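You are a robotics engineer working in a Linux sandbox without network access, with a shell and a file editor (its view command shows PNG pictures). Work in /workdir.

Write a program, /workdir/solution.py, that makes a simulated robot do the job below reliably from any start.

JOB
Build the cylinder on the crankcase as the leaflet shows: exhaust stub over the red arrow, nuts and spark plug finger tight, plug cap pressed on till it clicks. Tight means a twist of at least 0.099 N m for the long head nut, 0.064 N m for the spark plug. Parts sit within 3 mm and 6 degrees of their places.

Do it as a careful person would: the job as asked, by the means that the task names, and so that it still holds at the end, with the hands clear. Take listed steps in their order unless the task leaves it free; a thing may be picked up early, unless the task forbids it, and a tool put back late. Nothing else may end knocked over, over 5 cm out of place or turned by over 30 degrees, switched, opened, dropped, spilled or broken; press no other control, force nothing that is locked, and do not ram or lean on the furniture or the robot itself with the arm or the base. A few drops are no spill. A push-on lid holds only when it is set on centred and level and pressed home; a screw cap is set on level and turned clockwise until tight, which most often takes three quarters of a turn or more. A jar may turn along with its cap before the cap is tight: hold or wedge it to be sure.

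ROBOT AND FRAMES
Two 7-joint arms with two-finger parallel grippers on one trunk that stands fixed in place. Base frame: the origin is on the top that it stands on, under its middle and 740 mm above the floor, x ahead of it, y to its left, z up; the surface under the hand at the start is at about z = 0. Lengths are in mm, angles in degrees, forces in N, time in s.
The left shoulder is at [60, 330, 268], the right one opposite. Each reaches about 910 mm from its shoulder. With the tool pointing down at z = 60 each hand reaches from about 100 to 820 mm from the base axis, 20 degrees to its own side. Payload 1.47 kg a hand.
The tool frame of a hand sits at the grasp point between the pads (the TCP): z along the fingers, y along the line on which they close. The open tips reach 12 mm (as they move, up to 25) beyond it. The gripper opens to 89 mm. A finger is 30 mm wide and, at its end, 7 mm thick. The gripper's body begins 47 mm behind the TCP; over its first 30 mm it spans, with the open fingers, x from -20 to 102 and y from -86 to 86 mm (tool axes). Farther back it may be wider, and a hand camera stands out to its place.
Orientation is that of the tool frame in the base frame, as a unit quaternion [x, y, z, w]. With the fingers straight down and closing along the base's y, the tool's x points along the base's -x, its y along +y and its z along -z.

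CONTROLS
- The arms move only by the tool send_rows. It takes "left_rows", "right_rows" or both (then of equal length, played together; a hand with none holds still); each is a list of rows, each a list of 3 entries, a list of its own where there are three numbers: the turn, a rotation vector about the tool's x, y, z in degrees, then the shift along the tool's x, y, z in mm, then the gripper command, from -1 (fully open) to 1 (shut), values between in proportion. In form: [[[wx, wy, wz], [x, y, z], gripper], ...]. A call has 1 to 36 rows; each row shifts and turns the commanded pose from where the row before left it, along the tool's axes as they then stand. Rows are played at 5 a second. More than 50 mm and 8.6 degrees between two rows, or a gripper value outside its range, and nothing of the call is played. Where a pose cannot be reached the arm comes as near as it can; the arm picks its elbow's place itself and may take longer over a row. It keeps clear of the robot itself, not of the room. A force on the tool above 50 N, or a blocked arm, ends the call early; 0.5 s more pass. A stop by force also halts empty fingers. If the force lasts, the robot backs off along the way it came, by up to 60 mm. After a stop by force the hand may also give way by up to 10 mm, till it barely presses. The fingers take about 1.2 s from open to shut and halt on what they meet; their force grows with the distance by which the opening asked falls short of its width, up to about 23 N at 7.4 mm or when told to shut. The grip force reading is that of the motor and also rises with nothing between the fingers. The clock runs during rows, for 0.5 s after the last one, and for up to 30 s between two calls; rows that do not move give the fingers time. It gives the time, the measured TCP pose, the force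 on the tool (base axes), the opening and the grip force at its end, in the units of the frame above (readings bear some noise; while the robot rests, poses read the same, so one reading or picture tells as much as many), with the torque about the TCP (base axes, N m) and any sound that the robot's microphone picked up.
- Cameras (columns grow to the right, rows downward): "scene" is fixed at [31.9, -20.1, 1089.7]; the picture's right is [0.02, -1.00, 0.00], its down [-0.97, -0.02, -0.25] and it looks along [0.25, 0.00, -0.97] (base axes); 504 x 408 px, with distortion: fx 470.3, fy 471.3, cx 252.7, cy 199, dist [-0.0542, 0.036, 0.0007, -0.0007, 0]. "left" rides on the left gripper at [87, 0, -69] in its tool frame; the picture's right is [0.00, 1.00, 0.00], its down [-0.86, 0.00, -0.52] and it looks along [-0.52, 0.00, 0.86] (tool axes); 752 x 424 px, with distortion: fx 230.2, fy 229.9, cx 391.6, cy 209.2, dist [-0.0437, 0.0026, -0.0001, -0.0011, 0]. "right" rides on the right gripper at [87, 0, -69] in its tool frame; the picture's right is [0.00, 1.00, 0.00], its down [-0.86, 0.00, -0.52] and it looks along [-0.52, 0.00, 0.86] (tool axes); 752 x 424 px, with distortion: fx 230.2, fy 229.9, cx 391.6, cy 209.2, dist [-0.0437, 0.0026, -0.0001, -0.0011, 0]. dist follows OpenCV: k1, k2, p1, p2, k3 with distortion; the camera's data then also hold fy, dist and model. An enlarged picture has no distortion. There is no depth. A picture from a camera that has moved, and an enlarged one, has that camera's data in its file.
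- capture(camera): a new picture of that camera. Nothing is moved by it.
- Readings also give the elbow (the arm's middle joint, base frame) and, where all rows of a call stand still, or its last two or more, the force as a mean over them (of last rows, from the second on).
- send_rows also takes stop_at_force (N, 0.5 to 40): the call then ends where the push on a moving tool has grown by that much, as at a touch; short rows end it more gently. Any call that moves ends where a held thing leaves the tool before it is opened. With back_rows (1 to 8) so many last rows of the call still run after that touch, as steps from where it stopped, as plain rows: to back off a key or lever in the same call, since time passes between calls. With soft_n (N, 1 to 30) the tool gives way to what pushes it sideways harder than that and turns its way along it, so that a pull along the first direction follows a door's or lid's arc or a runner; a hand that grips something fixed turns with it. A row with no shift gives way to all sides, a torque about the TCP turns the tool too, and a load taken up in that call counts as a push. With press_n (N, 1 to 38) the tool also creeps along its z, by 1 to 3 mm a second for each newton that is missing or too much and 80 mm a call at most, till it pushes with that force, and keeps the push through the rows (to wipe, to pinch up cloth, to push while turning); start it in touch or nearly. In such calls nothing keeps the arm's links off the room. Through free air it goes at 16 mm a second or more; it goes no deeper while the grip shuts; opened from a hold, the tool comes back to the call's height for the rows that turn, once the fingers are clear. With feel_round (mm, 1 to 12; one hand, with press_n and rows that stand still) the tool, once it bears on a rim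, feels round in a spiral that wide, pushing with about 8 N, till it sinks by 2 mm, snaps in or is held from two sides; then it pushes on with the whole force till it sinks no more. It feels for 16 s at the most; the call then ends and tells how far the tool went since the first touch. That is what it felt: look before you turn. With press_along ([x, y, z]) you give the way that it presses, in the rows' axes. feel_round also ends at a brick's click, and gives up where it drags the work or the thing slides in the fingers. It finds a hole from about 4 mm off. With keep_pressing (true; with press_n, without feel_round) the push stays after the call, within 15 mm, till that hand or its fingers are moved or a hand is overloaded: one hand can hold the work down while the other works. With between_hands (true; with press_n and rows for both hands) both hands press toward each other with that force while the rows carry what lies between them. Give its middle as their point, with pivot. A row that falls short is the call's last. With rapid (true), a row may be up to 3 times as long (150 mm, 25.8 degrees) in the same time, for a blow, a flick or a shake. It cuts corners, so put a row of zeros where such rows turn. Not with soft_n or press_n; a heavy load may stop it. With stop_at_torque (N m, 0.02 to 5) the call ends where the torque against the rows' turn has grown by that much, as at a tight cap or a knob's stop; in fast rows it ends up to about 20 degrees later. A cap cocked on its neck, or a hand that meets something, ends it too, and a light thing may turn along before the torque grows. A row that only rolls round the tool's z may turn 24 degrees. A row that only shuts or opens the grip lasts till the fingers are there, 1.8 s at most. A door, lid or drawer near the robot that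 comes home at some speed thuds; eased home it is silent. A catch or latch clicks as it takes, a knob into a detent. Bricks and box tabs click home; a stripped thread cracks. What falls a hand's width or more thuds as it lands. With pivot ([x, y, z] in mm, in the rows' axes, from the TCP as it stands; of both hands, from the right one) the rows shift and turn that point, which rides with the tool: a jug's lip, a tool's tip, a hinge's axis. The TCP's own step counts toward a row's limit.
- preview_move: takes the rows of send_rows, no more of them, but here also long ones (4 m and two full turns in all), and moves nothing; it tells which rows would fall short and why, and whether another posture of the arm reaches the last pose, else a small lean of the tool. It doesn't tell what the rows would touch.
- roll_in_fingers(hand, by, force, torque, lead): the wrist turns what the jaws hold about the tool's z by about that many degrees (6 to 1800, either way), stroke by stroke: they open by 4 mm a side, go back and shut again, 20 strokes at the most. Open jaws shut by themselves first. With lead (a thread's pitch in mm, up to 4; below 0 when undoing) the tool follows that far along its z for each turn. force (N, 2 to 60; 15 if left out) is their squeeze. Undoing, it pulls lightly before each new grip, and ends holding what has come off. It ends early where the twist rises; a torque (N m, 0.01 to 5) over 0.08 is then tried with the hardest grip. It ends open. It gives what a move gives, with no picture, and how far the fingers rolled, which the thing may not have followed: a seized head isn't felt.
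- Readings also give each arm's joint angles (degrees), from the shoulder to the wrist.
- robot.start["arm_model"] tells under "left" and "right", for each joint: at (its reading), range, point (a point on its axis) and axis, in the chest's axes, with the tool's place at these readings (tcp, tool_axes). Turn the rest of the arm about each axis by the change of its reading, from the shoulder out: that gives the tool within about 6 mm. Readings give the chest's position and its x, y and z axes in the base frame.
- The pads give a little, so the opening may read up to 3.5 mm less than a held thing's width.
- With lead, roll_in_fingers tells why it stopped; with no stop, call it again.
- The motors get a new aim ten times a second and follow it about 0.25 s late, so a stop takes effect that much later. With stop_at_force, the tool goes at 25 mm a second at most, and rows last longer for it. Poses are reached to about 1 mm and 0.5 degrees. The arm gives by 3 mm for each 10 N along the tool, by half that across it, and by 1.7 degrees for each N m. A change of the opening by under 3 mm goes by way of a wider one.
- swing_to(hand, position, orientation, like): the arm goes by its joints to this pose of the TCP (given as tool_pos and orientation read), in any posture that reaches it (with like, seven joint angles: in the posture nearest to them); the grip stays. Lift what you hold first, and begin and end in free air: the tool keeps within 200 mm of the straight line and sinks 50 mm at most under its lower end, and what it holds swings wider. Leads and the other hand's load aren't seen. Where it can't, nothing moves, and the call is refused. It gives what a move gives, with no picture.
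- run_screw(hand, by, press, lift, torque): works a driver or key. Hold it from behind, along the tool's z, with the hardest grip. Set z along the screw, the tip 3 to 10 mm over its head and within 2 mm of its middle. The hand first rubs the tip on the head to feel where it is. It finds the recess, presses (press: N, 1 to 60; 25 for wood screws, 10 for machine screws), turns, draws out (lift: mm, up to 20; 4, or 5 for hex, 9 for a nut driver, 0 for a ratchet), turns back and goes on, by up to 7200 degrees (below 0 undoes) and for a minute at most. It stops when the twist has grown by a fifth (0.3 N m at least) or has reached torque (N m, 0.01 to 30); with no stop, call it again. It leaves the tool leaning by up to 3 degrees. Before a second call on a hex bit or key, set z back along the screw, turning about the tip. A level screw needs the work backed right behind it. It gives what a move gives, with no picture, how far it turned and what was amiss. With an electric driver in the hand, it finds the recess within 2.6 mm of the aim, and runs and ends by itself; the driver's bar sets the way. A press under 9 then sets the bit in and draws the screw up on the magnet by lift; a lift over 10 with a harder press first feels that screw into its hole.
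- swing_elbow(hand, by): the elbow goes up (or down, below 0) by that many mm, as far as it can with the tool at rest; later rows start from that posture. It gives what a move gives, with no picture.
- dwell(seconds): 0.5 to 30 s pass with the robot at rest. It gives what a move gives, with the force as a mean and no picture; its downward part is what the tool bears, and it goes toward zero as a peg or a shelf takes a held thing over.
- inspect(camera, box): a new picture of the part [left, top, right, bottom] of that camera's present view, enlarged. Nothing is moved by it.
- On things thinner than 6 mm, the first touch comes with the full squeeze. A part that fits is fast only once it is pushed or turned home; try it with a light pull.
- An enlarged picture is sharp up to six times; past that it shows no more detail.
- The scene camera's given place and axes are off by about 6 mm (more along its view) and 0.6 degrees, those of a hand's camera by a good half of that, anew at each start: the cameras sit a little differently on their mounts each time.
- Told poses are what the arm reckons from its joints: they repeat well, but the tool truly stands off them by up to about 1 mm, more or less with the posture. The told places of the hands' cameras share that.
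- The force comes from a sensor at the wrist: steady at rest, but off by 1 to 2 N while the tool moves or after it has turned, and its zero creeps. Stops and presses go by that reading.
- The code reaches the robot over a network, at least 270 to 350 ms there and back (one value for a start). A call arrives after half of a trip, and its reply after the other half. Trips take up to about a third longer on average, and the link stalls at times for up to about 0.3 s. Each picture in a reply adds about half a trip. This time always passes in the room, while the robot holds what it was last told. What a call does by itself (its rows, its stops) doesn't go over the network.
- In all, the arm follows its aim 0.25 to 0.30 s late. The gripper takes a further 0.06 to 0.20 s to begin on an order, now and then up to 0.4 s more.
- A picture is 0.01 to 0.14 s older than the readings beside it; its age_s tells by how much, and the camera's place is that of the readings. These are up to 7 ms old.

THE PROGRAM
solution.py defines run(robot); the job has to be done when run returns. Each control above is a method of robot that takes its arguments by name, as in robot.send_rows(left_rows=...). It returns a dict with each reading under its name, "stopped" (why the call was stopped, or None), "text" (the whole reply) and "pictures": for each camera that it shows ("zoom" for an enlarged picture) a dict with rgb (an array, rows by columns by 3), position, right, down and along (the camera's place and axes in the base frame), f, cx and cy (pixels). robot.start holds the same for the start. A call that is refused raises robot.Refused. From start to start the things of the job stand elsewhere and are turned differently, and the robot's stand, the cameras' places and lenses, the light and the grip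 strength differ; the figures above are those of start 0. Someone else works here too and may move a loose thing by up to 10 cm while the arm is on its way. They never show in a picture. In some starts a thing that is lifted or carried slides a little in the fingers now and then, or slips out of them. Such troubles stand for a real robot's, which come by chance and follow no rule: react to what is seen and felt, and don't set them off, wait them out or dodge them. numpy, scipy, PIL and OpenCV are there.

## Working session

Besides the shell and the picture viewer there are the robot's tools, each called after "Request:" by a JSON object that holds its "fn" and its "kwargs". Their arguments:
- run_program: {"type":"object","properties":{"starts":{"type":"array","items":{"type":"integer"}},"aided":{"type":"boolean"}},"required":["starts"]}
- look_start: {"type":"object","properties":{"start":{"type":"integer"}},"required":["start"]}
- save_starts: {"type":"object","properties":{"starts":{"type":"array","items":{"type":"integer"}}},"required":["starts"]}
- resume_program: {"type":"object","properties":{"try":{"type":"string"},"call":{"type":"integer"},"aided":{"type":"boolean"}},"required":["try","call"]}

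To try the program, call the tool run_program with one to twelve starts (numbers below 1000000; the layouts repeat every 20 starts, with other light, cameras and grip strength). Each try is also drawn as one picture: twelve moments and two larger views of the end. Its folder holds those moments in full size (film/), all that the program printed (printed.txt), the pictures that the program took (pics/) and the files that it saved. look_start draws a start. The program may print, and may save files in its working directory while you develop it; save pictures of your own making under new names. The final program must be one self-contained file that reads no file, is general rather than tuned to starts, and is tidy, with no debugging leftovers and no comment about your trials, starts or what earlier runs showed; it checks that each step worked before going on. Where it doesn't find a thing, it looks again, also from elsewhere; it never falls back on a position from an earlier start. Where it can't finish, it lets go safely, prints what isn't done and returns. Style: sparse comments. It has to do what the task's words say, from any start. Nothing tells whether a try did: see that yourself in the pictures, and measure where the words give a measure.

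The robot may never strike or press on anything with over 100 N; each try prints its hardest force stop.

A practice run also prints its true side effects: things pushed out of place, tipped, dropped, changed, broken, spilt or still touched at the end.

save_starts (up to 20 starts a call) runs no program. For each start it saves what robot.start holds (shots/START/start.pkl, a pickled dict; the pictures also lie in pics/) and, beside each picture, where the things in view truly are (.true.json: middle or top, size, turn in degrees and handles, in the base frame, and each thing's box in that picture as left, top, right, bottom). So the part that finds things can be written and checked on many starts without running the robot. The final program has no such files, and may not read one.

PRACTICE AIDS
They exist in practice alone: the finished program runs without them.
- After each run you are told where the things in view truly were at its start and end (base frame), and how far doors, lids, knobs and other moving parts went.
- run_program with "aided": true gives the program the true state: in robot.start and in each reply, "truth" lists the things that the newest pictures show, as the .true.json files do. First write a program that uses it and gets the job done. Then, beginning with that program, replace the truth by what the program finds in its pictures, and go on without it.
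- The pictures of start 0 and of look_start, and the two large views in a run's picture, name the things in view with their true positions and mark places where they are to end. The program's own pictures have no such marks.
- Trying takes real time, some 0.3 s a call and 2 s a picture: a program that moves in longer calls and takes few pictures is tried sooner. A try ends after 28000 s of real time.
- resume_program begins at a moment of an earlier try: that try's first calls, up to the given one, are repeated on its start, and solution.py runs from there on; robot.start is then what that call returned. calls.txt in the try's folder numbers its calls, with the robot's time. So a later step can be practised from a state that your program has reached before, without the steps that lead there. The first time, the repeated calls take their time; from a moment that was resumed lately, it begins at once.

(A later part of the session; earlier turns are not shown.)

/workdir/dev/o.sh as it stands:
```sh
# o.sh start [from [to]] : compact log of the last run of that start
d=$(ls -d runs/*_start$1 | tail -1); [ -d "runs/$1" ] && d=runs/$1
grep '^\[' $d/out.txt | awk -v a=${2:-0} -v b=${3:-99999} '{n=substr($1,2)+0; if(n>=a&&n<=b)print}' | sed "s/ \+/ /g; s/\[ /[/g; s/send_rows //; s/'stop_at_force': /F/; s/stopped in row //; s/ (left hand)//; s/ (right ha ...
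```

```bash
cd /workdir && cat src/60_scene.py src/70_plan.py
```

```text
# What is known of the work place.

SURE, LIKELY = 0.72, 0.5
MARGIN = 0.7


class Scene:
    def __init__(self, case):
        self.room, self.leaflet, self.built = WALL_AND_BINS.at(case).plain(), Shape(), CASTING
        self.parts, self.done, self.failed, self.awaited = [], [], [], Shape()
        self.case = self.ground = self.engine = None
        self.margin = MARGIN
        self.anchor(case)

    def anchor(self, case):
        self.case = case
        self.ground = TABLE + (BOARD + PLATE).at(case).plain()
        self.engine = self.built.at(case).plain()

    @property
    def top(self):
        return self.engine.bounds[:, 1, 2].max()

    def missing(self, kind):
        return len(kind.seats) - self.done.count(kind) - len(self.loose(kind))

    def loose(self, kind):
        return [part for part in self.parts if part.kind is kind]

    def things(self, without=None, engine=True):
        fixed = ROBOT + HOLDERS.at(self.case) + self.room + self.leaflet + (self.engine if engine else Shape())
        return sum((part.kind.hull.at(part.pose) for part in self.parts if part is not without), fixed.plain())

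    def add(self, kind, seat):
        self.done.append(kind)
        if kind is not washer:
            self.built += (kind.shape if kind.large else kind.shape.plain()).at(seat)
            self.anchor(self.case)

    def levels(self, point, radius):
        line = np.arange(-radius, radius + 1, 3)
        return np.unique(self.ground.tops(point[:2] + lattice(line, line).reshape(-1, 2)))

    def free_spots(self, part):
        """Flat places with room round them, the best first; for a thin part, the empty rests."""
        things, spots = self.things(part), []
        if part.kind.thin:
            rests = apply(self.case, [[x, y, RAIL_TOP] for x, y in (GASKET_RESTS if part.kind.large else WASHER_RESTS)])
            return [point for point in rests if things.clearance(point[None], 60) > 0.8 * part.kind.girth]
        for point in apply(self.case, lattice(range(-60, 300, 35), range(-360, 361, 30), [0])).reshape(-1, 3):
            point[2], *steps = self.levels(point, part.kind.girth + 12)
            room = things.clearance(point[None] + 3 * Z, 120) - part.kind.radius
            if room > 12 and not steps and ROBOT.clearance(point[None], 200) == 200:
                remote = 20 * (point[2] != BOARD_TOP)
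                spots.append((abs(norm(point - part.centre) - 150) / 15 + remote - min(room, 45), point))
        chosen = []
        for _, point in sorted(spots, key=lambda spot: spot[0]):
            if all(norm(point - other) > 55 for other in chosen):
                chosen.append(point)
        return chosen[:10]

    def rested(self, view, kind, T):
        """Fits a standing part anew, on the surface that it most likely stands on."""
        free = refine(view, kind.shape, T, kind.slack(UPRIGHT if kind.lying else FREE), 1.5)
        centre = apply(free, kind.middle)
        distance = norm(centre - view.eye)
        if tilt_of(free) < (1 + distance / 200) * (1 if kind.large else 3):
            for level in sorted(self.levels(centre, kind.girth + 12), key=lambda z: abs(z - free[2, 3])):
                point = view.on_level(view.project(centre), level + kind.height / 2)
                close = abs(level - free[2, 3]) < 2 + 0.6 * distance / kind.radius
                if close and level == self.levels(point, kind.girth * 0.7).max():
                    return refine(view, kind.shape, kind.centred(pointed(free), point), kind.slack(FLAT), 1)
        return free

    def fitted(self, view, kind, guesses, span):
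        step = 2.5 if kind.large and span > 10 else 1.5
        shape = FINS if kind is barrel else kind.shape
        slack = kind.slack(FREE if kind.large else FLAT) if tilt_of(guesses[0]) < 35 else FLAT
        _, T = locate(view, shape, guesses, span, step, slack)
        if kind is barrel:
            T = max((T @ spin(Z, yaw) for yaw in range(0, 360, 90)), key=lambda U: stub_shows(view, U))
        if kind.lies(T):
            fits = [refine(view, kind.shape, T @ spin(Z, roll), kind.slack((4, 4, 4, 8, 8, 8)), 2, T[:3, :3])
                    for roll in range(0, kind.period or 1, 20)]
        else:
            fits = [self.rested(view, kind, T)]
        return best_of((match(view, kind.shape, T) * colour_match(view, kind, T), T) for T in fits)

    def triangulated(self, kind, views, poses):
        """The pose that two views agree on, laid on the surface below if it rests flat there."""
        T, U = poses
        if kind.reversible and T[:3, 2] @ U[:3, 2] < 0:
            T = T @ pose(2 * kind.middle, 180 * X)
        foot, centre, top = (crossing(views, [apply(V, k * kind.middle) for V in (T, U)]) for k in range(3))
        height = kind.height / 2
        if kind.lies(U):
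            flat, height = apply(spin(Z, heading(U[:3, 2])) @ spin(Y, kind.lying.tilts[0]), Z), kind.lying.height
            if min(abs(axis[2] - flat[2]) for axis in (unit(top - foot), U[:3, 2])) * kind.height > 4.5:
                return kind.centred(pointed(U, top - foot), centre)
            U = pointed(U, flat)
        level = min(self.levels(centre, 9), key=lambda z: abs(z + height - centre[2]))
        places = [view.on_level(view.project(centre), level + height) for view in views]
        return kind.centred(U, np.mean(places, 0))

    def recognise(self, view, kind, point, guess=None):
        """How well a part of this kind fits the picture near the point, and its pose."""
        best = (0.0, None) if guess is None else self.fitted(view, kind, [guess], 7)
        pixel = view.project(point)
        for turns, height in kind.attitudes():
            if best[0] < SURE:
                level = self.levels(view.on_level(pixel, 5 + height), 0)[0]
                centre = view.on_level(pixel, level + height)
                guesses = [kind.centred(turn, centre) for turn in turns]
                best = best_of([best, self.fitted(view, kind, guesses, 5 + 0.4 * kind.radius)])
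        return best

    def scan(self, wide, look):
        """Notes the missing parts that show in the wide view; look enlarges a place."""
        zooms, tried = [], []
        for kind in 2 * (base_gasket, head_gasket, head, barrel) + 2 * (cap, nut, plug, washer, dowel):
            if self.missing(kind) <= 0:
                continue
            size = 2 * kind.girth if kind.large else 1.5 * kind.girth + 0.2 * kind.height
            known = self.things() + (PLATE + self.awaited).at(self.case)
            spots = wide.spots(kind.cue, size, BOARD_TOP + 0.7 * kind.height, known)
            spots = [point for point in spots if abs(point[1] - wide.eye[1]) < 0.68 * wide.eye[2]
                     and not any(other is kind and norm(point - place) < 8 for other, place in tried)]
            for point in spots[:self.missing(kind) + 3]:
                if self.missing(kind) <= 0 or any(norm(point - part.centre) < 10 for part in self.parts):
                    continue
                view = next((view for view in zooms
                             if view.holds(view.project(point), (kind.radius + 8) * view.scale(point))), None)
                if view is None:
                    view = look(point, kind.radius + 25)
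                    view.cover += self.engine
                    zooms.append(view)
                tried.append((kind, point))
                score, T = self.recognise(view, kind, point)
                if score > kind.likely and self.may_rest(kind, apply(T, kind.middle)):
                    self.parts.append(Part(kind, T))

    def may_rest(self, kind, centre):
        on_rail = self.levels(centre, 0)[0] == RAIL_TOP
        return self.things().clearance(centre[None]) > 0 and not (on_rail and kind.lying)


def colour_match(view, kind, T):
    shape, scale, open_view = kind.shape.at(T), view.scale(T[:3, 3]), ~view.mask(view.cover, 4)
    inside = view.mask(shape) & open_view
    around = view.mask(shape, 4 * scale) & ~view.mask(shape, scale) & open_view
    if not inside.any() or not around.any():
        return 0.0
    if kind.cue == 'dark':
        # A shadow is dark too, but has no crisp rim.
        rim = np.vstack(cv2.findContours(np.uint8(inside), cv2.RETR_EXTERNAL, cv2.CHAIN_APPROX_NONE)[0])
        out = unit(rim - rim.mean(0)) * scale
        beyond, *within = (sample(view.soft, rim + way * out).mean(-1) for way in (1.5, -0.5, -1.5))
        return ramp((np.minimum(*within) < 0.9 * beyond).mean(), 0.45, 0.7)
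    cue = view.cues[kind.cue]
    return 1.0 if kind.cue == 'pale' else ramp(cue[inside].mean() - cue[around].mean(), 0.05, 0.25)


def stub_shows(view, T):
    """Above zero where the barrel's bright stub shows as T has it, below zero where it is lacking."""
    crown = apply(T, lattice(range(-59, -52), range(-6, 7, 2), [41]).reshape(-1, 3))
    shows = view.holds(view.project(crown)) & ~(FINS.at(T) + view.cover).hides(crown, view.eye)
    _, pixels, _, across, _ = view.outline(FINS.plain() + STUB, T)
    if not shows.any() or not len(pixels):
        return 0.0
    beside = crown[shows] + np.array([0, -28, 28])[:, None, None] * T[:3, 1]
    blue = sample(view.cues['paper'], view.project(beside)).mean(1)
    edged = ramp(view.support(pixels, across, view.scale(crown[0])).mean(), 0.15, 0.5)
    return (2 * ramp(blue[0] / blue[1:].max(), 1.15, 1.7) + edged - 1) * ramp(shows.mean(), 0, 0.5)


# Choosing grasps and ways.

ABOVE_ALL = 88.0
Plan = namedtuple('Plan', 'cost arm grip way goal')


def way_in(T, gap):
    """From above all loose things to T: along the fingers, and at last as steeply as the robot's body allows."""
    fingers, body = hand_points(gap, 10)
    rise, steep = max(ABOVE_ALL - apply(T, np.vstack([fingers, body]))[:, 2].min(), 50), -T[2, 2]

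    def lifted(height, back):
        return shifted(T, Z * (height - back * steep) - back * T[:3, 2])

    slant = max((0, 9, 18), key=lambda back: ROBOT.clearance(apply(lifted(15, back), fingers), 4))
    return lifted(rise, slant + ((rise - 15) / steep if steep > 0.68 else 45)), lifted(15, slant), T


def free_posture(scene, arm, T, ease=1):
    joints = arm.posture(T, ease)
    tall = MAST + scene.engine + scene.leaflet + scene.room
    return None if joints is None or tall.clearance(arm.limbs(joints), 60) < 55 else joints


def risk(scene, things, arm, grip, way):
    """Zero for a way with room to spare; endless for one that collides or is out of reach."""
    fingers, body = hand_points(grip.opening)
    pads, knuckles = (apply(way[-1], points) for points in hand_points(grip.width))
    floor, bulk = scene.ground.clearance(pads), scene.ground.clearance(knuckles)
    side, strain = min(things.clearance(pads), scene.ground.side_clearance(pads, 6) + 3), 0
    for T in stepped(way[::-1], 18, 90):
        tips = apply(T, fingers)
        side = min(side, things.clearance(tips, 6), scene.ground.side_clearance(tips, 6))
        bulk = min(bulk, things.clearance(apply(T, body)))
        if floor < -0.3 or side < scene.margin or bulk < scene.margin + 1.3:
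            return np.inf
    for T in way[0], way[-1]:
        joints = free_posture(scene, arm, T, 0.2)
        if joints is None:
            return np.inf
        strain = max(strain, 60 * (1 - arm.ease(joints)) + 2 * max(0, joints[3] - 164))
    return 10 * max(0, 1 - floor) + 4 * max(0, 5 - side) + 20 * max(0, 3 - side) + 15 - bulk + strain


def effort(arm, A, B):
    roll = arm.roll(B)
    return abs(roll - arm.roll(A)) / 40 + max(0, abs(roll) - 135) / 5


def seat_for(scene, arm, kind, seat, held, start):
    """The easiest of the turns in which the held part may go on its seat."""
    body, options = hand_points(kind.pinch.width)[1], []
    for yaw in range(0, 360, kind.period if kind.large else 15):
        goal = arm.case @ seat @ spin(Z, yaw)
        T = placed(goal, [*goal[:2, 3], kind.fitting.end]) @ inv(held)
        if kind not in THREADS or arm.roll(T) > -30:
            crowding = 0 if kind.large else 3 * (6 - scene.engine.clearance(apply(T, body), 6))
            options.append((effort(arm, start, T) + crowding, goal, T))
    options.sort(key=lambda option: option[0])
    return next(((cost, goal) for cost, goal, T in options if arm.posture(T, 1) is not None), (np.inf, None))


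def can_stand_up(scene, things, arm, kind, T):
    width, point = kind.lying.width, apply(T, kind.lying.station * Z) - 4 * Z
    hand = pinching(point, heading(T[:3, 2]), -30, width, -15)
    return risk(scene, things, arm, Grip(None, width, width + 14, 0, 'stand'), way_in(hand, width + 14)) < 30


def spot_for(scene, things, arm, part, grip, spots):
    """Where and how to put the part down, so that it can be taken better."""
    best, start = (np.inf, None), part.pose @ grip.hand
    if grip.use == 'shift':
        attitude = part.pose
    else:
        attitude = spin(X, 180 * (grip.hand[2, 2] > 0))
    attitude = part.kind.centred(attitude, 0)
    foot = apply(attitude, part.kind.shape.corners())[:, 2].min()
    pads, body = (apply(attitude @ grip.hand, points)[:, 2].min() for points in hand_points(grip.width))
    drop = 1 if part.kind.thin else max(0, foot - pads + 1, foot - body + 5)
    if drop > (12 if part.kind.reversible else 3) or (not part.kind.reversible and attitude[2, 2] < -0.9):
        return best
    for rank, spot in enumerate(sorted(spots, key=lambda place: arm.outward * place[1] < -220)):
        goals = [placed(scene.case, spot + Z * (drop - foot)) @ spin(Z, yaw) @ attitude
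                 for yaw in range(0, 360, 90 if part.kind.period == 90 else 30)]
        if grip.use == 'shift':
            costs = [abs(wrap(heading(T[:3, 2]) - heading(spot - arm.shoulder))) / 5 for T in goals]
        else:
            costs = [effort(arm, start, T @ grip.hand) for T in goals]
        for k in np.argsort(costs):
            cost = costs[k] + rank + drop
            if cost < best[0]:
                cost += risk(scene, things, arm, grip, way_in(goals[k] @ grip.hand, grip.opening)) / 2
            if cost < best[0] and (grip.use != 'shift' or can_stand_up(scene, things, arm, part.kind, goals[k])):
                best = cost, goals[k]
        if best[0] < np.inf:
            break
    return best


def plan_grasp(scene, arms, active, part, seat, changeover):
    """The best way to take the part, for its seat or, without one, to a free place."""
    things, options, places = scene.things(part), [], {}
    for grip in part.kind.grips(part.pose):
        T = part.pose @ grip.hand
        for arm in arms:
            cost = effort(arm, arm.aim, T) if arm is active else effort(arm, arm.lookout, T) + changeover
            cost += max(0, -arm.outward * T[1, 3] - 120) / 8
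            cost += sum(penalty for tried, U, penalty in scene.failed if tried is arm and near(T, U, 15, 20))
            options.append((cost + grip.cost, arm, grip, T))
    best, spots = Plan(np.inf, *[None] * 4), None
    for cost, arm, grip, T in sorted(options, key=lambda option: option[0]):
        if cost + (5 if grip.use == 'fit' else 15) >= best.cost:
            continue
        way = way_in(T, grip.opening)
        cost += risk(scene, things, arm, grip, way)
        if cost >= best.cost:
            continue
        if grip.use == 'fit' and seat is not None:
            more, goal = seat_for(scene, arm, part.kind, seat, inv(grip.hand), T)
        else:
            key = arm.side, grip.use, round(grip.hand[2, 2], 2), round(abs(grip.hand[2, 3] - part.kind.height / 2))
            if places.get(key) == np.inf:
                continue
            spots = spots or scene.free_spots(part)
            more, goal = spot_for(scene, things, arm, part, grip, spots)
            places[key] = more
        if cost + more < best.cost:
            best = Plan(cost + more, arm, grip, way, goal)
    if best.arm is None:
        raise HemmedIn(f'no hand can get at the {part.kind.name}')
    return best


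def side_steps(scene, arm):
    """Poses beside the present one for a second look, the best first."""
    things, hand, steps = scene.things(), np.vstack(hand_points(round(arm.gap), 10)), []
    for lift, way in product((0, 50), (70, -70, 40, -40)):
        T = shifted(arm.aim @ pose(Y * way), Z * lift)
        room = things.clearance(apply(T, hand), 40)
        if room > 8 and free_posture(scene, arm, T, 0.2) is not None:
            steps.append((lift / 2 - room - abs(way) / 2, T))
    return [T for _, T in sorted(steps, key=lambda step: step[0])[:2]]


def joint_steps(postures, size):
    """The postures with more between them; at size one the hand goes some 20 mm from each to the next."""
    step = size * np.array([2, 2, 2, 2, 5, 5, 9])
    return [joints for a, b in zip(postures, postures[1:]) if np.abs(b - a).max() > 0.05
            for joints in np.linspace(a, b, int(np.abs((b - a) / step).max()) + 2)[1:]]


def route(scene, arm, goal, by_joints=False):
    """The lowest clear way from where the hand is to the goal, as poses or as postures."""
    things = scene.things() + scene.ground
    points = np.vstack(hand_points(round(arm.gap), 10) + hand_points(round(OPEN * (1 - arm.grip) / 2), 10))
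    if arm.load:
        points = np.vstack([points, apply(arm.held, arm.load.kind.skin)])
    ends = [(arm.aim[:3, 3], things.clearance(apply(arm.aim, points))),
            (goal[:3, 3], max(0, things.clearance(apply(goal, points))))]

    def raised(T, floor, pull):
        inward = unit([330 - T[0, 3], arm.outward * 100 - T[1, 3], 0])
        return shifted(T, Z * max(0, floor - apply(T, points)[:, 2].min()) + pull * inward)

    def shortfall(T):
        need = min(15, *(room - 1 + 0.1 * norm(T[:3, 3] - place) for place, room in ends))
        return need - things.clearance(apply(T, points))

    fallback = 9, None
    for pulls in (0, 0), (0, 90), (90, 0), (90, 90), (170, 170):
        for floor in ABOVE_ALL, 140, scene.top + 20, 270:
            arc = arm.arc(raised(arm.aim, floor, pulls[0]), raised(goal, floor, pulls[1]))
            arc = [raised(T, floor - 3, 0) for T in arc]
            postures = [free_posture(scene, arm, T, 0) for T in arc[:-1:3] + arc[-1:] + [goal] * by_joints]
            if any(joints is None for joints in postures):
                continue
            if by_joints:
                way = joint_steps([arm.joints, *postures], 16)
                passed = (arm.forward(joints)[0] for joints in joint_steps([arm.joints, *postures], 1))
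            else:
                way = [arc[0], *arc, arc[-1], goal]
                passed = stepped([arm.aim, *way], 23, 9)
            worst = 0
            for T in passed:
                worst = max(worst, shortfall(T))
                if worst >= fallback[0]:
                    break
            if worst <= 0:
                return way
            if worst < fallback[0]:
                fallback = worst, way
    if fallback[1] is None:
        raise OutOfReach(f'there is no clear way for the {arm.side} arm')
    return fallback[1]
```

```bash
cd /workdir && grep -n -i "gasket\|trying" runs/035_start345/printed.txt | cut -c1-220 | head -40; W=170 sh dev/o.sh 345 | grep -n -i "gasket" | head -30
```

```text
5:[14 31s] rec base gasket v6 [230. 296. 10.7] 1.0 [232.9 294.9 17. ] y90 t0.0 T[0.1 0.1 0.5] y0 t0
6:[15 31s] rec head gasket v7 [358. 296. 10.7] 0.99 [360.1 294.8 17. ] T[-0.1 0.2 0.5] y0 t0
261:[451 919s] == base gasket real 1356
263:[453 925s] rec base gasket v192 [232.9 294.9 17.5] 1.0 [232.6 295.4 17. ] y90 t0.0 T[0.4 -0.4 0.5] y0 t0
266:[459 942s] DROP base gasket 13 15 [0.2 0.3 206.8]
268:[462 946s] LIES green base gasket [-0.5 1.9 167. ] tilt 25 yaw -92.0
270:[465 952s] rec base gasket v195 [138. 96. 10.7] 0.33 [149.6 69.3 44.6] y10 t10.7 T[99.5 -77.4 121.9] y-2 t25
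271:[465 952s] scan v194 missing [(base gasket 1)]
272:[471 967s] scan v196 missing [(base gasket 1)]
273:[478 982s] rec base gasket v198 [156. 40. 10.7] 0.31 [196.7 20.9 42.7] y88 t22.5 az51 T[52.2 -29. 123.9] y-2 t25
274:[478 982s] scan v197 missing [(base gasket 1)]
275:[481 987s] rec base gasket v200 [288. 74. 10.7] 0.44 [282.1 29.4 52.2] y5 t8.5 T[-33. -37.4 114.3] y-2 t25
276:[481 987s] scan v199 missing [(base gasket 1)]
277:[483 993s] scan v201 missing [(base gasket 1)]
278:[486 998s] rec base gasket v203 [74. 32. 10.7] 0.19 [67.1 46.1 0. ] y61 t0.0 T[181.9 -54.1 166.5] y-2 t25
279:[486 998s] scan v202 missing [(base gasket 1)]
280:[493 1016s] rec base gasket v205 [174. -112. 10.7] 0.24 [204.7 -95.7 33.6] y-3 t8.3 T[44.4 87.7 132.9] y-2 t25
281:[493 1016s] scan v204 missing [(base gasket 1)]
282:[496 1020s] rec base gasket v207 [300. -104. 10.7] 0.3 [290.9 -61.6 53.5] y-9 t25.5 az48 T[-42. 53.4 113. ] y-2 t25
283:[496 1020s] scan v206 missing [(base gasket 1)]
284:[498 1026s] scan v208 missing [(base gasket 1)]
285:[501 1032s] rec base gasket v210 [100. -50. 10.7] 0.32 [103.2 -70.5 11.1] y85 t7.6 T[145.8 62.4 155.4] y-2 t25
286:[501 1032s] scan v209 missing [(base gasket 1)]
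292:[554 1125s] LIES green base gasket [-1.6 1.9 158. ] tilt 24 yaw -92.0
299:[569 1150s] RESULT ok base gasket
```

```bash
cd /workdir && cat src/40_arm.py
```

```text
# The arms.

OPEN, WRIST, FOLDED = 88.8, 247.0, 175.0


def tip_reach(gap):
    return np.sqrt(55 ** 2 - (gap / 2 - 9) ** 2) - 30


@lru_cache(None)
def hand_boxes(gap):
    """The finger boxes and the body boxes of a hand, in its tool frame."""
    y, tip = gap / 2, tip_reach(gap)
    knuckle_y = np.interp(gap, [0, 45, OPEN], [53, 73, 87])
    knuckle_z = np.interp(gap, [0, 45, OPEN], [-34, -44, -60])
    side = [(-15, 15, y, y + 7, tip - 38, tip), (-8, 8, y + 7, y + 13.5, tip - 50, tip - 8),
            (-14, 14, y + 2, y + 20, -50, tip - 38), (-8, 8, y + 13, y + 36, -70, tip - 50),
            (-8, 8, 40, knuckle_y, -90, knuckle_z)]
    both = [b for s in side for b in (s, (s[0], s[1], -s[3], -s[2], s[4], s[5]))]
    return both[:4], both[4:] + [(-25, 25, -51, 51, -80, -46), (-37, 37, -51, 51, -190, -80),
                                 (-58, -30, -20, 20, -120, -78), (74, 114, -14, 14, -102, -61),
                                 (30, 90, -6, 6, -120, -82)]


@lru_cache(None)
def hand_shape(gap):
    fingers, body = hand_boxes(gap)
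    return sum((box(*b).plain() for b in fingers + body[:7]), Shape())


@lru_cache(None)
def hand_points(gap, step=4):
    def skin(limits, spacing):
        low, high = np.array(limits[::2]), np.array(limits[1::2])
        grid = lattice(*(np.linspace(a, b, int((b - a) / spacing) + 2) for a, b in zip(low, high)))
        return grid[((grid == low) | (grid == high)).any(-1)]

    fingers, body = hand_boxes(gap)
    return np.vstack([skin(b, step) for b in fingers]), np.vstack([skin(b, step + 8) for b in body])


class Trouble(Exception):
    """A step did not go as planned."""


class HemmedIn(Trouble):
    """There is no room to grasp a part."""


class OutOfReach(Trouble):
    """The arm cannot get there."""


class Stuck(Exception):
    """The job cannot go on."""


class Arm:
    def __init__(self, robot, side):
        self.robot, self.side = robot, side
        start = robot.start
        model = start['arm_model'][side]
        chest = pose(start['chest position'])
        chest[:3, :3] = np.array(start['chest axes']).T
        self.heard_click = False
        self.read(start)
        self.aim, self.grip = self.tool, -1.0
        self.zero, self.limits = np.array(model['at']), np.array(model['range']).T
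        self.limits[1, 3] = FOLDED
        self.pivots = apply(chest, model['point'])
        self.axes = unit(np.array(model['axis']) @ chest[:3, :3].T)
        self.zero_tool = placed(self.tool, apply(chest, model['tcp']))
        self.shoulder = self.pivots[0]
        self.outward = np.sign(self.shoulder[1])
        self.lens = start['pictures'][side]
        self.camera = inv(self.tool) @ camera_pose(self.lens)
        self.mount, self.balance = np.eye(4), np.ones(3)
        self.case = self.load = self.held = self.width = self.release = None
        self.way_out = ()
        self.lookout = hand_down([390, self.outward * 210, 400], 0)
        self.beside = hand_down([200, self.outward * 550, 480], self.outward * 30)
        self.behind = hand_down([-260, self.outward * 447, 540], self.outward * 160)

    def read(self, reply):
        self.tool = pose(reply[self.side + '_tool_pos'])
        self.tool[:3, :3] = Rotation.from_quat(reply[self.side + '_orientation']).as_matrix()
        self.gap = reply[self.side + '_finger_gap']
        self.joints = np.array(reply[self.side + '_joint angles'])
        self.reply = reply
        self.heard_click |= any(line.startswith('heard') and ('snap' in line or 'click' in line)
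                                for line in reply['text'].splitlines())
        return reply

    @property
    def place(self):
        return self.tool[:3, 3]

    @property
    def lag(self):
        return (self.aim - self.tool)[:3, 3]

    @property
    def wound(self):
        """How far the last joint is turned clockwise, seen along the fingers."""
        return self.joints[6] * np.sign(self.axes[6] @ self.zero_tool[:3, 2])

    @property
    def twisted(self):
        return abs(self.joints[2]) > 45 or self.joints[5] < 0

    def forward(self, joints):
        T, pivots, axes = np.eye(4), [], []
        turns = Rotation.from_rotvec(self.axes * np.radians(joints - self.zero)[:, None]).as_matrix()
        for R, pivot, axis in zip(turns, self.pivots, self.axes):
            pivots.append(apply(T, pivot))
            axes.append(T[:3, :3] @ axis)
            T = T @ np.vstack([np.c_[R, pivot - R @ pivot], [0, 0, 0, 1]])
        return T @ self.zero_tool, np.array(pivots), np.array(axes)

    def ease(self, joints):
        """One where all joints are well off their limits, zero where one is at its limit."""
        spare = np.r_[np.minimum(joints - self.limits[0], self.limits[1] - joints), joints[3] - 32, joints[5] - 2]
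        return min(1, *spare / [10, 10, 10, 4, 10, 10, 14, 10, 10])

    def posture(self, T, ease=0):
        """Joint angles for T with the elbow up, or None if that is out of reach."""
        wrist = apply(T, -WRIST * Z) - self.shoulder
        joints = np.array([heading(wrist) * self.axes[0, 2], -10, 0, 130, 0, 60, 0])
        now, _, axes = self.forward(joints)
        joints[6] = np.degrees(np.arctan2(np.cross(now[:3, 0], T[:3, 0]) @ axes[6], now[:3, 0] @ T[:3, 0]))
        for _ in range(30):
            now, pivots, axes = self.forward(joints)
            miss = np.r_[(T - now)[:3, 3], 200 * np.radians(turn_of(T @ inv(now)))]
            if norm(miss) < 0.3:
                joints[6] = wrap(joints[6])
                return joints if self.ease(joints) >= ease else None
            J = np.vstack([np.cross(axes, now[:3, 3] - pivots).T, 200 * axes.T])
            J[:, 2] = 0
            step = np.degrees(np.linalg.solve(J.T @ J + 20 * np.eye(7), J.T @ miss))
            joints += step * min(1, 20 / np.abs(step).max())
        return None

    def limbs(self, joints):
        """Points along the middle of the forearm and the wrist."""
        T, pivots, _ = self.forward(joints)
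        knots = [pivots[3], pivots[5], apply(T, -WRIST * Z), apply(T, -190 * Z)]
        return np.vstack([np.linspace(a, b, 6) for a, b in zip(knots, knots[1:])])

    def polar(self, T):
        """Radius, height and bearing about the shoulder; the wrist's bearing, its roll and its lean."""
        out = T[:3, 3] - self.shoulder
        upright = pointed(T, -Z)
        away = heading(apply(T, -WRIST * Z) - self.shoulder)
        return np.r_[norm(out[:2]), out[2], heading(out), away, wrap(heading(upright[:3, 0]) - away),
                     turn_of(T @ inv(upright))]

    def roll(self, T):
        return self.polar(T)[4]

    def arc(self, A, B):
        """Poses from A to B round the shoulder; the wrist rolls on its own, which leaves the elbow in place."""
        a, b = self.polar(A), self.polar(B)
        turn = np.hypot(b[3] - a[3], norm((b - a)[5:]))
        length = np.hypot(norm((b - a)[:2]), max(a[0], b[0]) * np.radians(b[2] - a[2]))
        way = np.linspace(a, b, int(max(length / 44, turn / 8.2)) + 2)
        rolls, half = np.linspace(a[4], b[4], int(abs(b[4] - a[4]) / 23) + 2), len(way) // 2
        steps = ([(q, a[4]) for q in way[:half]] + [(way[half], roll) for roll in rolls]
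                 + [(q, b[4]) for q in way[half + 1:]])
        return [pose(self.shoulder + apply(spin(Z, q[2]), [q[0], 0, q[1]]), q[5:]) @ hand_down(0, q[3] + roll)
                for q, roll in steps]

    def rows(self, poses, step=45):
        rows = []
        for A, B in zip([self.aim, *poses], poses):
            only_rolls = np.allclose(A[:, 2:], B[:, 2:], 0, 1e-8)
            way = stepped([A, B], step, 23.5 if only_rolls else 8.4)
            changes = [inv(C) @ D for C, D in zip(way, way[1:])]
            rows += [self.row(turn_of(change), change[:3, 3]) for change in changes]
        return rows

    def row(self, turn=(0, 0, 0), shift=(0, 0, 0)):
        return [[round(float(v), 4) for v in turn], [round(float(v), 4) for v in shift], self.grip]

    def send(self, rows, **options):
        """Plays the rows; tells whether they ran to their end."""
        for k in range(0, len(rows), 36):
            reply = self.read(self.robot.send_rows(**{self.side + '_rows': rows[k:k + 36]}, **options))
            for turn, shift, _ in rows[k:k + 36]:
                self.aim = self.aim @ pose(shift, turn)
            if not self.arrived(reply['stopped'] or 'out of reach' in reply['text'] or 'press_n' in options):
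                return False
        return True

    def arrived(self, cut_short):
        """Whether the hand is at its aim; if not, it goes on from where it is."""
        if not cut_short and not near(self.aim, self.tool, 3, 2):
            self.read(self.robot.dwell(seconds=0.7))
        if cut_short or not near(self.aim, self.tool, 10, 3):
            self.aim = self.tool
            return False
        return True

    def move(self, *poses, step=45):
        if not self.send(self.rows(poses + poses[-1:], step)):
            reason = self.reply['stopped']
            raise Trouble(f'the {self.side} arm {reason}') if reason else OutOfReach(f'the {self.side} arm fell short')
        self.true_up(1.5)

    def true_up(self, tolerance):
        """Rows are steps from the last aim, so small errors add up."""
        if norm(self.lag) > tolerance:
            self.aim = placed(self.aim, self.place)

    def feel(self, *poses, force):
        """Moves gently; tells whether it got there without a touch."""
        return self.send(self.rows(poses, 4.9), stop_at_force=force)

    def push(self, rows, force, **options):
        self.send([self.row()] * rows, press_n=force, press_along=(-self.aim[2, :3]).tolist(), **options)

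    def withdraw(self):
        self.move(*self.way_out, step=20)
        self.way_out = ()

    def holding(self):
        return min(self.width, self.load.kind.pinch.width) - 3.5 < self.gap < self.width + 3.5

    def check_hold(self):
        if not self.holding():
            raise Trouble(f'the {self.load.kind.name} slipped from the fingers')

    def set_opening(self, gap):
        self.grip = float(np.clip(1 - 2 * gap / OPEN, -1, 1))

    def open_to(self, gap):
        self.set_opening(gap)
        self.send([self.row()] * 2)

    def swing(self, T, like=None):
        reply = self.read(self.robot.swing_to(hand=self.side, position=T[:3, 3].tolist(),
                                              orientation=Rotation.from_matrix(T[:3, :3]).as_quat().tolist(),
                                              like=(self.posture(T) if like is None else like).tolist()))
        self.aim = T
        if not self.arrived(reply['stopped']):
            raise Trouble(f'the {self.side} arm {reply["stopped"] or "was held up"}')

    def picture(self, frame=(140, 0, 640, 282)):
        zoom = self.robot.inspect(camera=self.side, box=[int(round(v)) for v in frame])['pictures']['zoom']
        self.tool = camera_pose(zoom) @ inv(self.camera)
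        return View(zoom, self.mount, hand_shape(round(self.gap)).at(self.tool), self.balance)

    def look(self, point, radius):
        """An enlarged picture of what lies within radius of the point."""
        local = apply(inv(self.tool @ self.camera @ self.mount), point)
        depth = max(local[2], 20)
        flat = local[:2] / depth
        size = np.array(self.lens['rgb'].shape[1::-1])
        share = self.lens['f'] * radius / depth * np.hypot(1, flat[1]) / size[1]
        half = size * np.clip(share, 1 / 12, 1 / 2)
        flat *= 1 + self.lens['dist'][0] * min(flat @ flat, 4)
        middle = np.clip(self.lens['f'] * flat + [self.lens['cx'], self.lens['cy']], half, size - half)
        return self.picture(np.r_[middle - half, middle + half])
```

```bash
cd /workdir && sed -n 286,304p runs/035_start345/printed.txt | cut -c1-260; sed -n '550,570p' runs/035_start345/calls.txt | cut -c1-200; cat dev/e13.py | head -70
```

```text
550 1119.5 s send_rows
551 1121.6 s send_rows
552 1123.5 s send_rows
553 1125.4 s send_rows
554 1125.7 s inspect
555 1126.2 s inspect
556 1128.4 s swing_to
557 1130.1 s swing_to
558 1131.8 s swing_to
559 1134.0 s swing_to
560 1135.6 s swing_to
561 1136.8 s swing_to
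562 1138.0 s send_rows
563 1138.4 s inspect
564 1142.0 s send_rows
565 1142.4 s inspect
566 1145.9 s send_rows
567 1146.4 s inspect
568 1149.7 s send_rows
569 1150.1 s inspect
570 1155.0 s send_rows

# drop injection
_D=dict(phase=None,kind=None,seen=set(),left={},rng=None,late=0); _CAP=[3300]
def _kt(t): return next((k for n,k in _KN.items() if n in t['name']),None)
def _note(r,t,a,*x):
    for t in _TRUTH[0] or []:
        key=(t['name'],*np.round(np.array(t['centre'])/3))
        if key not in _D['seen'] and _kt(t) is _D['kind'] and not a.load: log('LIES',t['name'],t['centre']-a.case[:3,3],'tilt',t['tilt'],'yaw',t['yaw'])
        _D['seen'].add(key)
_wrap(Arm,'picture',_note)
_send0=Arm.send
def _dsend(a,rows,**o):
    if a.load and _D['phase'] is not None and not o:
        if _D['phase']==0:
            _D['phase']=None; k=int(_D['rng'].integers(0,len(rows))); g=1-2*min(OPEN,a.gap+8)/OPEN
            if _D['late']: k=len(rows)-int(_D['rng'].integers(2,_D['late']))
            _D['left'][a.load.kind]-=1; _D['kind']=a.load.kind
            _send0(a,rows[:k]+[[w,d,g] for w,d,_ in (rows+[a.row()]*3)[k:k+3]]); _send0(a,[a.row()]*2)
            log('DROP',a.load.kind.name,k,len(rows),a.place-a.case[:3,3]); raise Trouble('DROP')
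        _D['phase']-=1
    return _send0(a,rows,**o)
Arm.send=_dsend
def _pre(j,part,plan):
    k=part.kind; _D['phase']=None
    if plan.grip.use=='fit' and _D['left'].get(k,0)>0 and j.scene.done.count(k)==len(k.seats)-1: _D['phase']=int(_D['late']>0 or _D['rng'].random()>0.15)
_wrap(Job,'grasp',None,_pre)
def _spin(j,arm,kind,goal): arm.load=None; arm.open_to(kind.pinch.width+9)
Job.spin_down=_spin; Job.tighten=lambda *a:None; Job.confirm=lambda *a:None
nut.seats=[shifted(s,7.4*Z) for s in nut.seats]; plug.seats=[shifted(s,6.6*Z) for s in plug.seats]; cap.seats=[shifted(s,6.6*Z) for s in cap.seats]
cap.fitting=Fitting(201.6,181.6,172.6,5); Job.clicked=lambda j:True
_choose=Job.choose
def _ch(j,kind):
    if _D['kind'] is kind and j.scene.missing(kind)>0: raise Stuck('not found')
    if _time.time()-_T0>_CAP[0]: raise RuntimeError('time')
    return _choose(j,kind)
Job.choose=_ch
def _setup(n): return {dowel:2,base_gasket:2,barrel:2,head_gasket:2,head:2,nut:2,plug:2} if n in (1,2,4,5,6,10) else {washer:2,nut:2,plug:2,cap:2}
def _run(robot):
    job=Job(robot); n=layout_of(robot); _D['rng']=np.random.default_rng(n+int(robot.start['left_tool_pos'][0]*10)); _D['left']=_setup(n)
    job.survey()
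    for kind in STEPS:
        for seat in kind.seats:
            if not any(_D['left'].get(k) for k in STEPS[STEPS.index(kind):]): return
            try: job.step(kind,seat); _D['kind'] is kind and log('RESULT ok',kind.name)
            except Stuck as e:
                log('RESULT FAIL',kind.name,e)
                if kind in (barrel,head,plug): return
                job.recover(); job.scene.add(kind,seat)
def print(*a,**k):
    if k: _print(*a,**k)
    else: _MSG[0]=a[0]
```

```bash
cd /workdir && W=220 sh dev/o.sh 345 500 572; grep -n "def locate" -A22 src/30_vision.py; grep -n "^FREE\|^FLAT\|UPRIGHT" src/30_vision.py | head
```

```text
[501 1032s] rec base gasket v210 [100. -50. 10.7] 0.32 [103.2 -70.5 11.1] y85 t7.6 T[145.8 62.4 155.4] y-2 t25
[501 1032s] scan v209 missing [(base gasket 1)]
[503 1038s] check v211 True 0.51 [-0.1 -0.2 0.1] y0 t0.7 T[-1.6 1.9 94.5] y-2 t25
[505 1040s] check v212 False 0.35 [0.3 0.2 -1.2] y-0 t0.2 T[-1.6 1.9 94.5] y-2 t25
[516 1061s] check v213 False 0.37 [-1.2 -0.5 -2.9] y-1 t1.3 T[-1.6 1.9 94.5] y-2 t24
[529 1083s] check v214 False 0.44 [0.1 -0.5 -0.8] y-0 t0.3 T[-1.6 1.9 94.5] y-2 t24
[541 1103s] check v215 False 0.3 [-1.5 0.4 0.7] y1 t4.5 T[-1.6 1.9 94.5] y-2 t24
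[554 1125s] LIES green base gasket [-1.6 1.9 158. ] tilt 24 yaw -92.0
[554 1125s] check v216 False 0.36 [-0.4 -0.3 0.3] y1 t2.6 T[-1.6 1.9 85.5] y-2 t24
[555 1125s] check v217 False 0.48 [0.2 -0.2 -0.9] y0 t0.3 T[-1.6 1.9 85.5] y-2 t24
[563 1138s] relocate v218 [59. 59. 59. 52.] [250.4 -9.4 0. ] [250.6 -9.9 0. ] y-0 t0.0
[565 1142s] check v219 False 0.39 [-1.2 -1.7 4. ] y1 t3.8 T[-1.6 1.9 85.5] y-2 t24
[567 1146s] check v220 False 0.32 [-0.2 0.5 -1.5] y0 t0.3 T[-1.6 1.9 85.5] y-2 t24
[569 1150s] check v221 True 0.5 [-0.1 0. -0.8] y0 t0.1 T[-1.6 1.9 85.5] y-2 t24
[569 1150s] RESULT ok base gasket
[569 1150s] == barrel real 1639
[569 1150s] plan left fit 3.88 [373.4 180.6 78.7] y103 open 42 -> [220.6 -9.9 141.7] y-90
[571 1155s] rec barrel v222 [344.2 173.9 43. ] 0.82 [344.3 174.2 10. ] y-167 t0.0 T[-0.1 -0. -0. ] y-167 t0
[571 1155s] plan left fit 3.84 [373.5 180.9 78.7] y103 open 42 -> [220.6 -9.9 141.7] y-90
193:def locate(view, shape, guesses, span, step, slack=FLAT, tries=3):
194-    swept = sorted((sweep(view, shape, T, span, step) for T in guesses), key=lambda found: -found[0])
195-    fits = [refine(view, shape, T, slack, 1.5 * step) for _, T in swept[:tries]]
196-    return best_of((match(view, shape, T), T) for T in fits)
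197-
198-
199-def crossing(views, points):
200-    """Where the views' lines of sight to their points meet."""
201-    rays = [unit(point - view.eye) for view, point in zip(views, points)]
202-    across = [np.eye(3) - np.outer(ray, ray) for ray in rays]
203-    return np.linalg.solve(sum(across), sum(A @ view.eye for A, view in zip(across, views)))
204-
205-
206-def find_leaflet(views, case):
207-    """The pose of the middle of the leaflet's lower edge, from its pale margin."""
208-    slope = np.array([0.5, 0, 0.866])
209-    rim = [(y * Y, slope) for y in range(-200, 201, 10)]
210-    rim += [(side * 210 * Y + up * slope, -side * Y) for side in (1, -1) for up in range(4, 50, 5)]
211-    inside, outside = (np.array([7 * Z + point + way * inward for point, inward in rim]) for way in (3, -4))
212-
213-    def contrast(T):
214-        total = 0
215-        for view in views:
136:FLAT = (50, 50, 0.001, 0.001, 0.001, 30)
137:UPRIGHT = (50, 50, 50, 0.001, 0.001, 30)
138:FREE = (50, 50, 50, 30, 30, 30)
```

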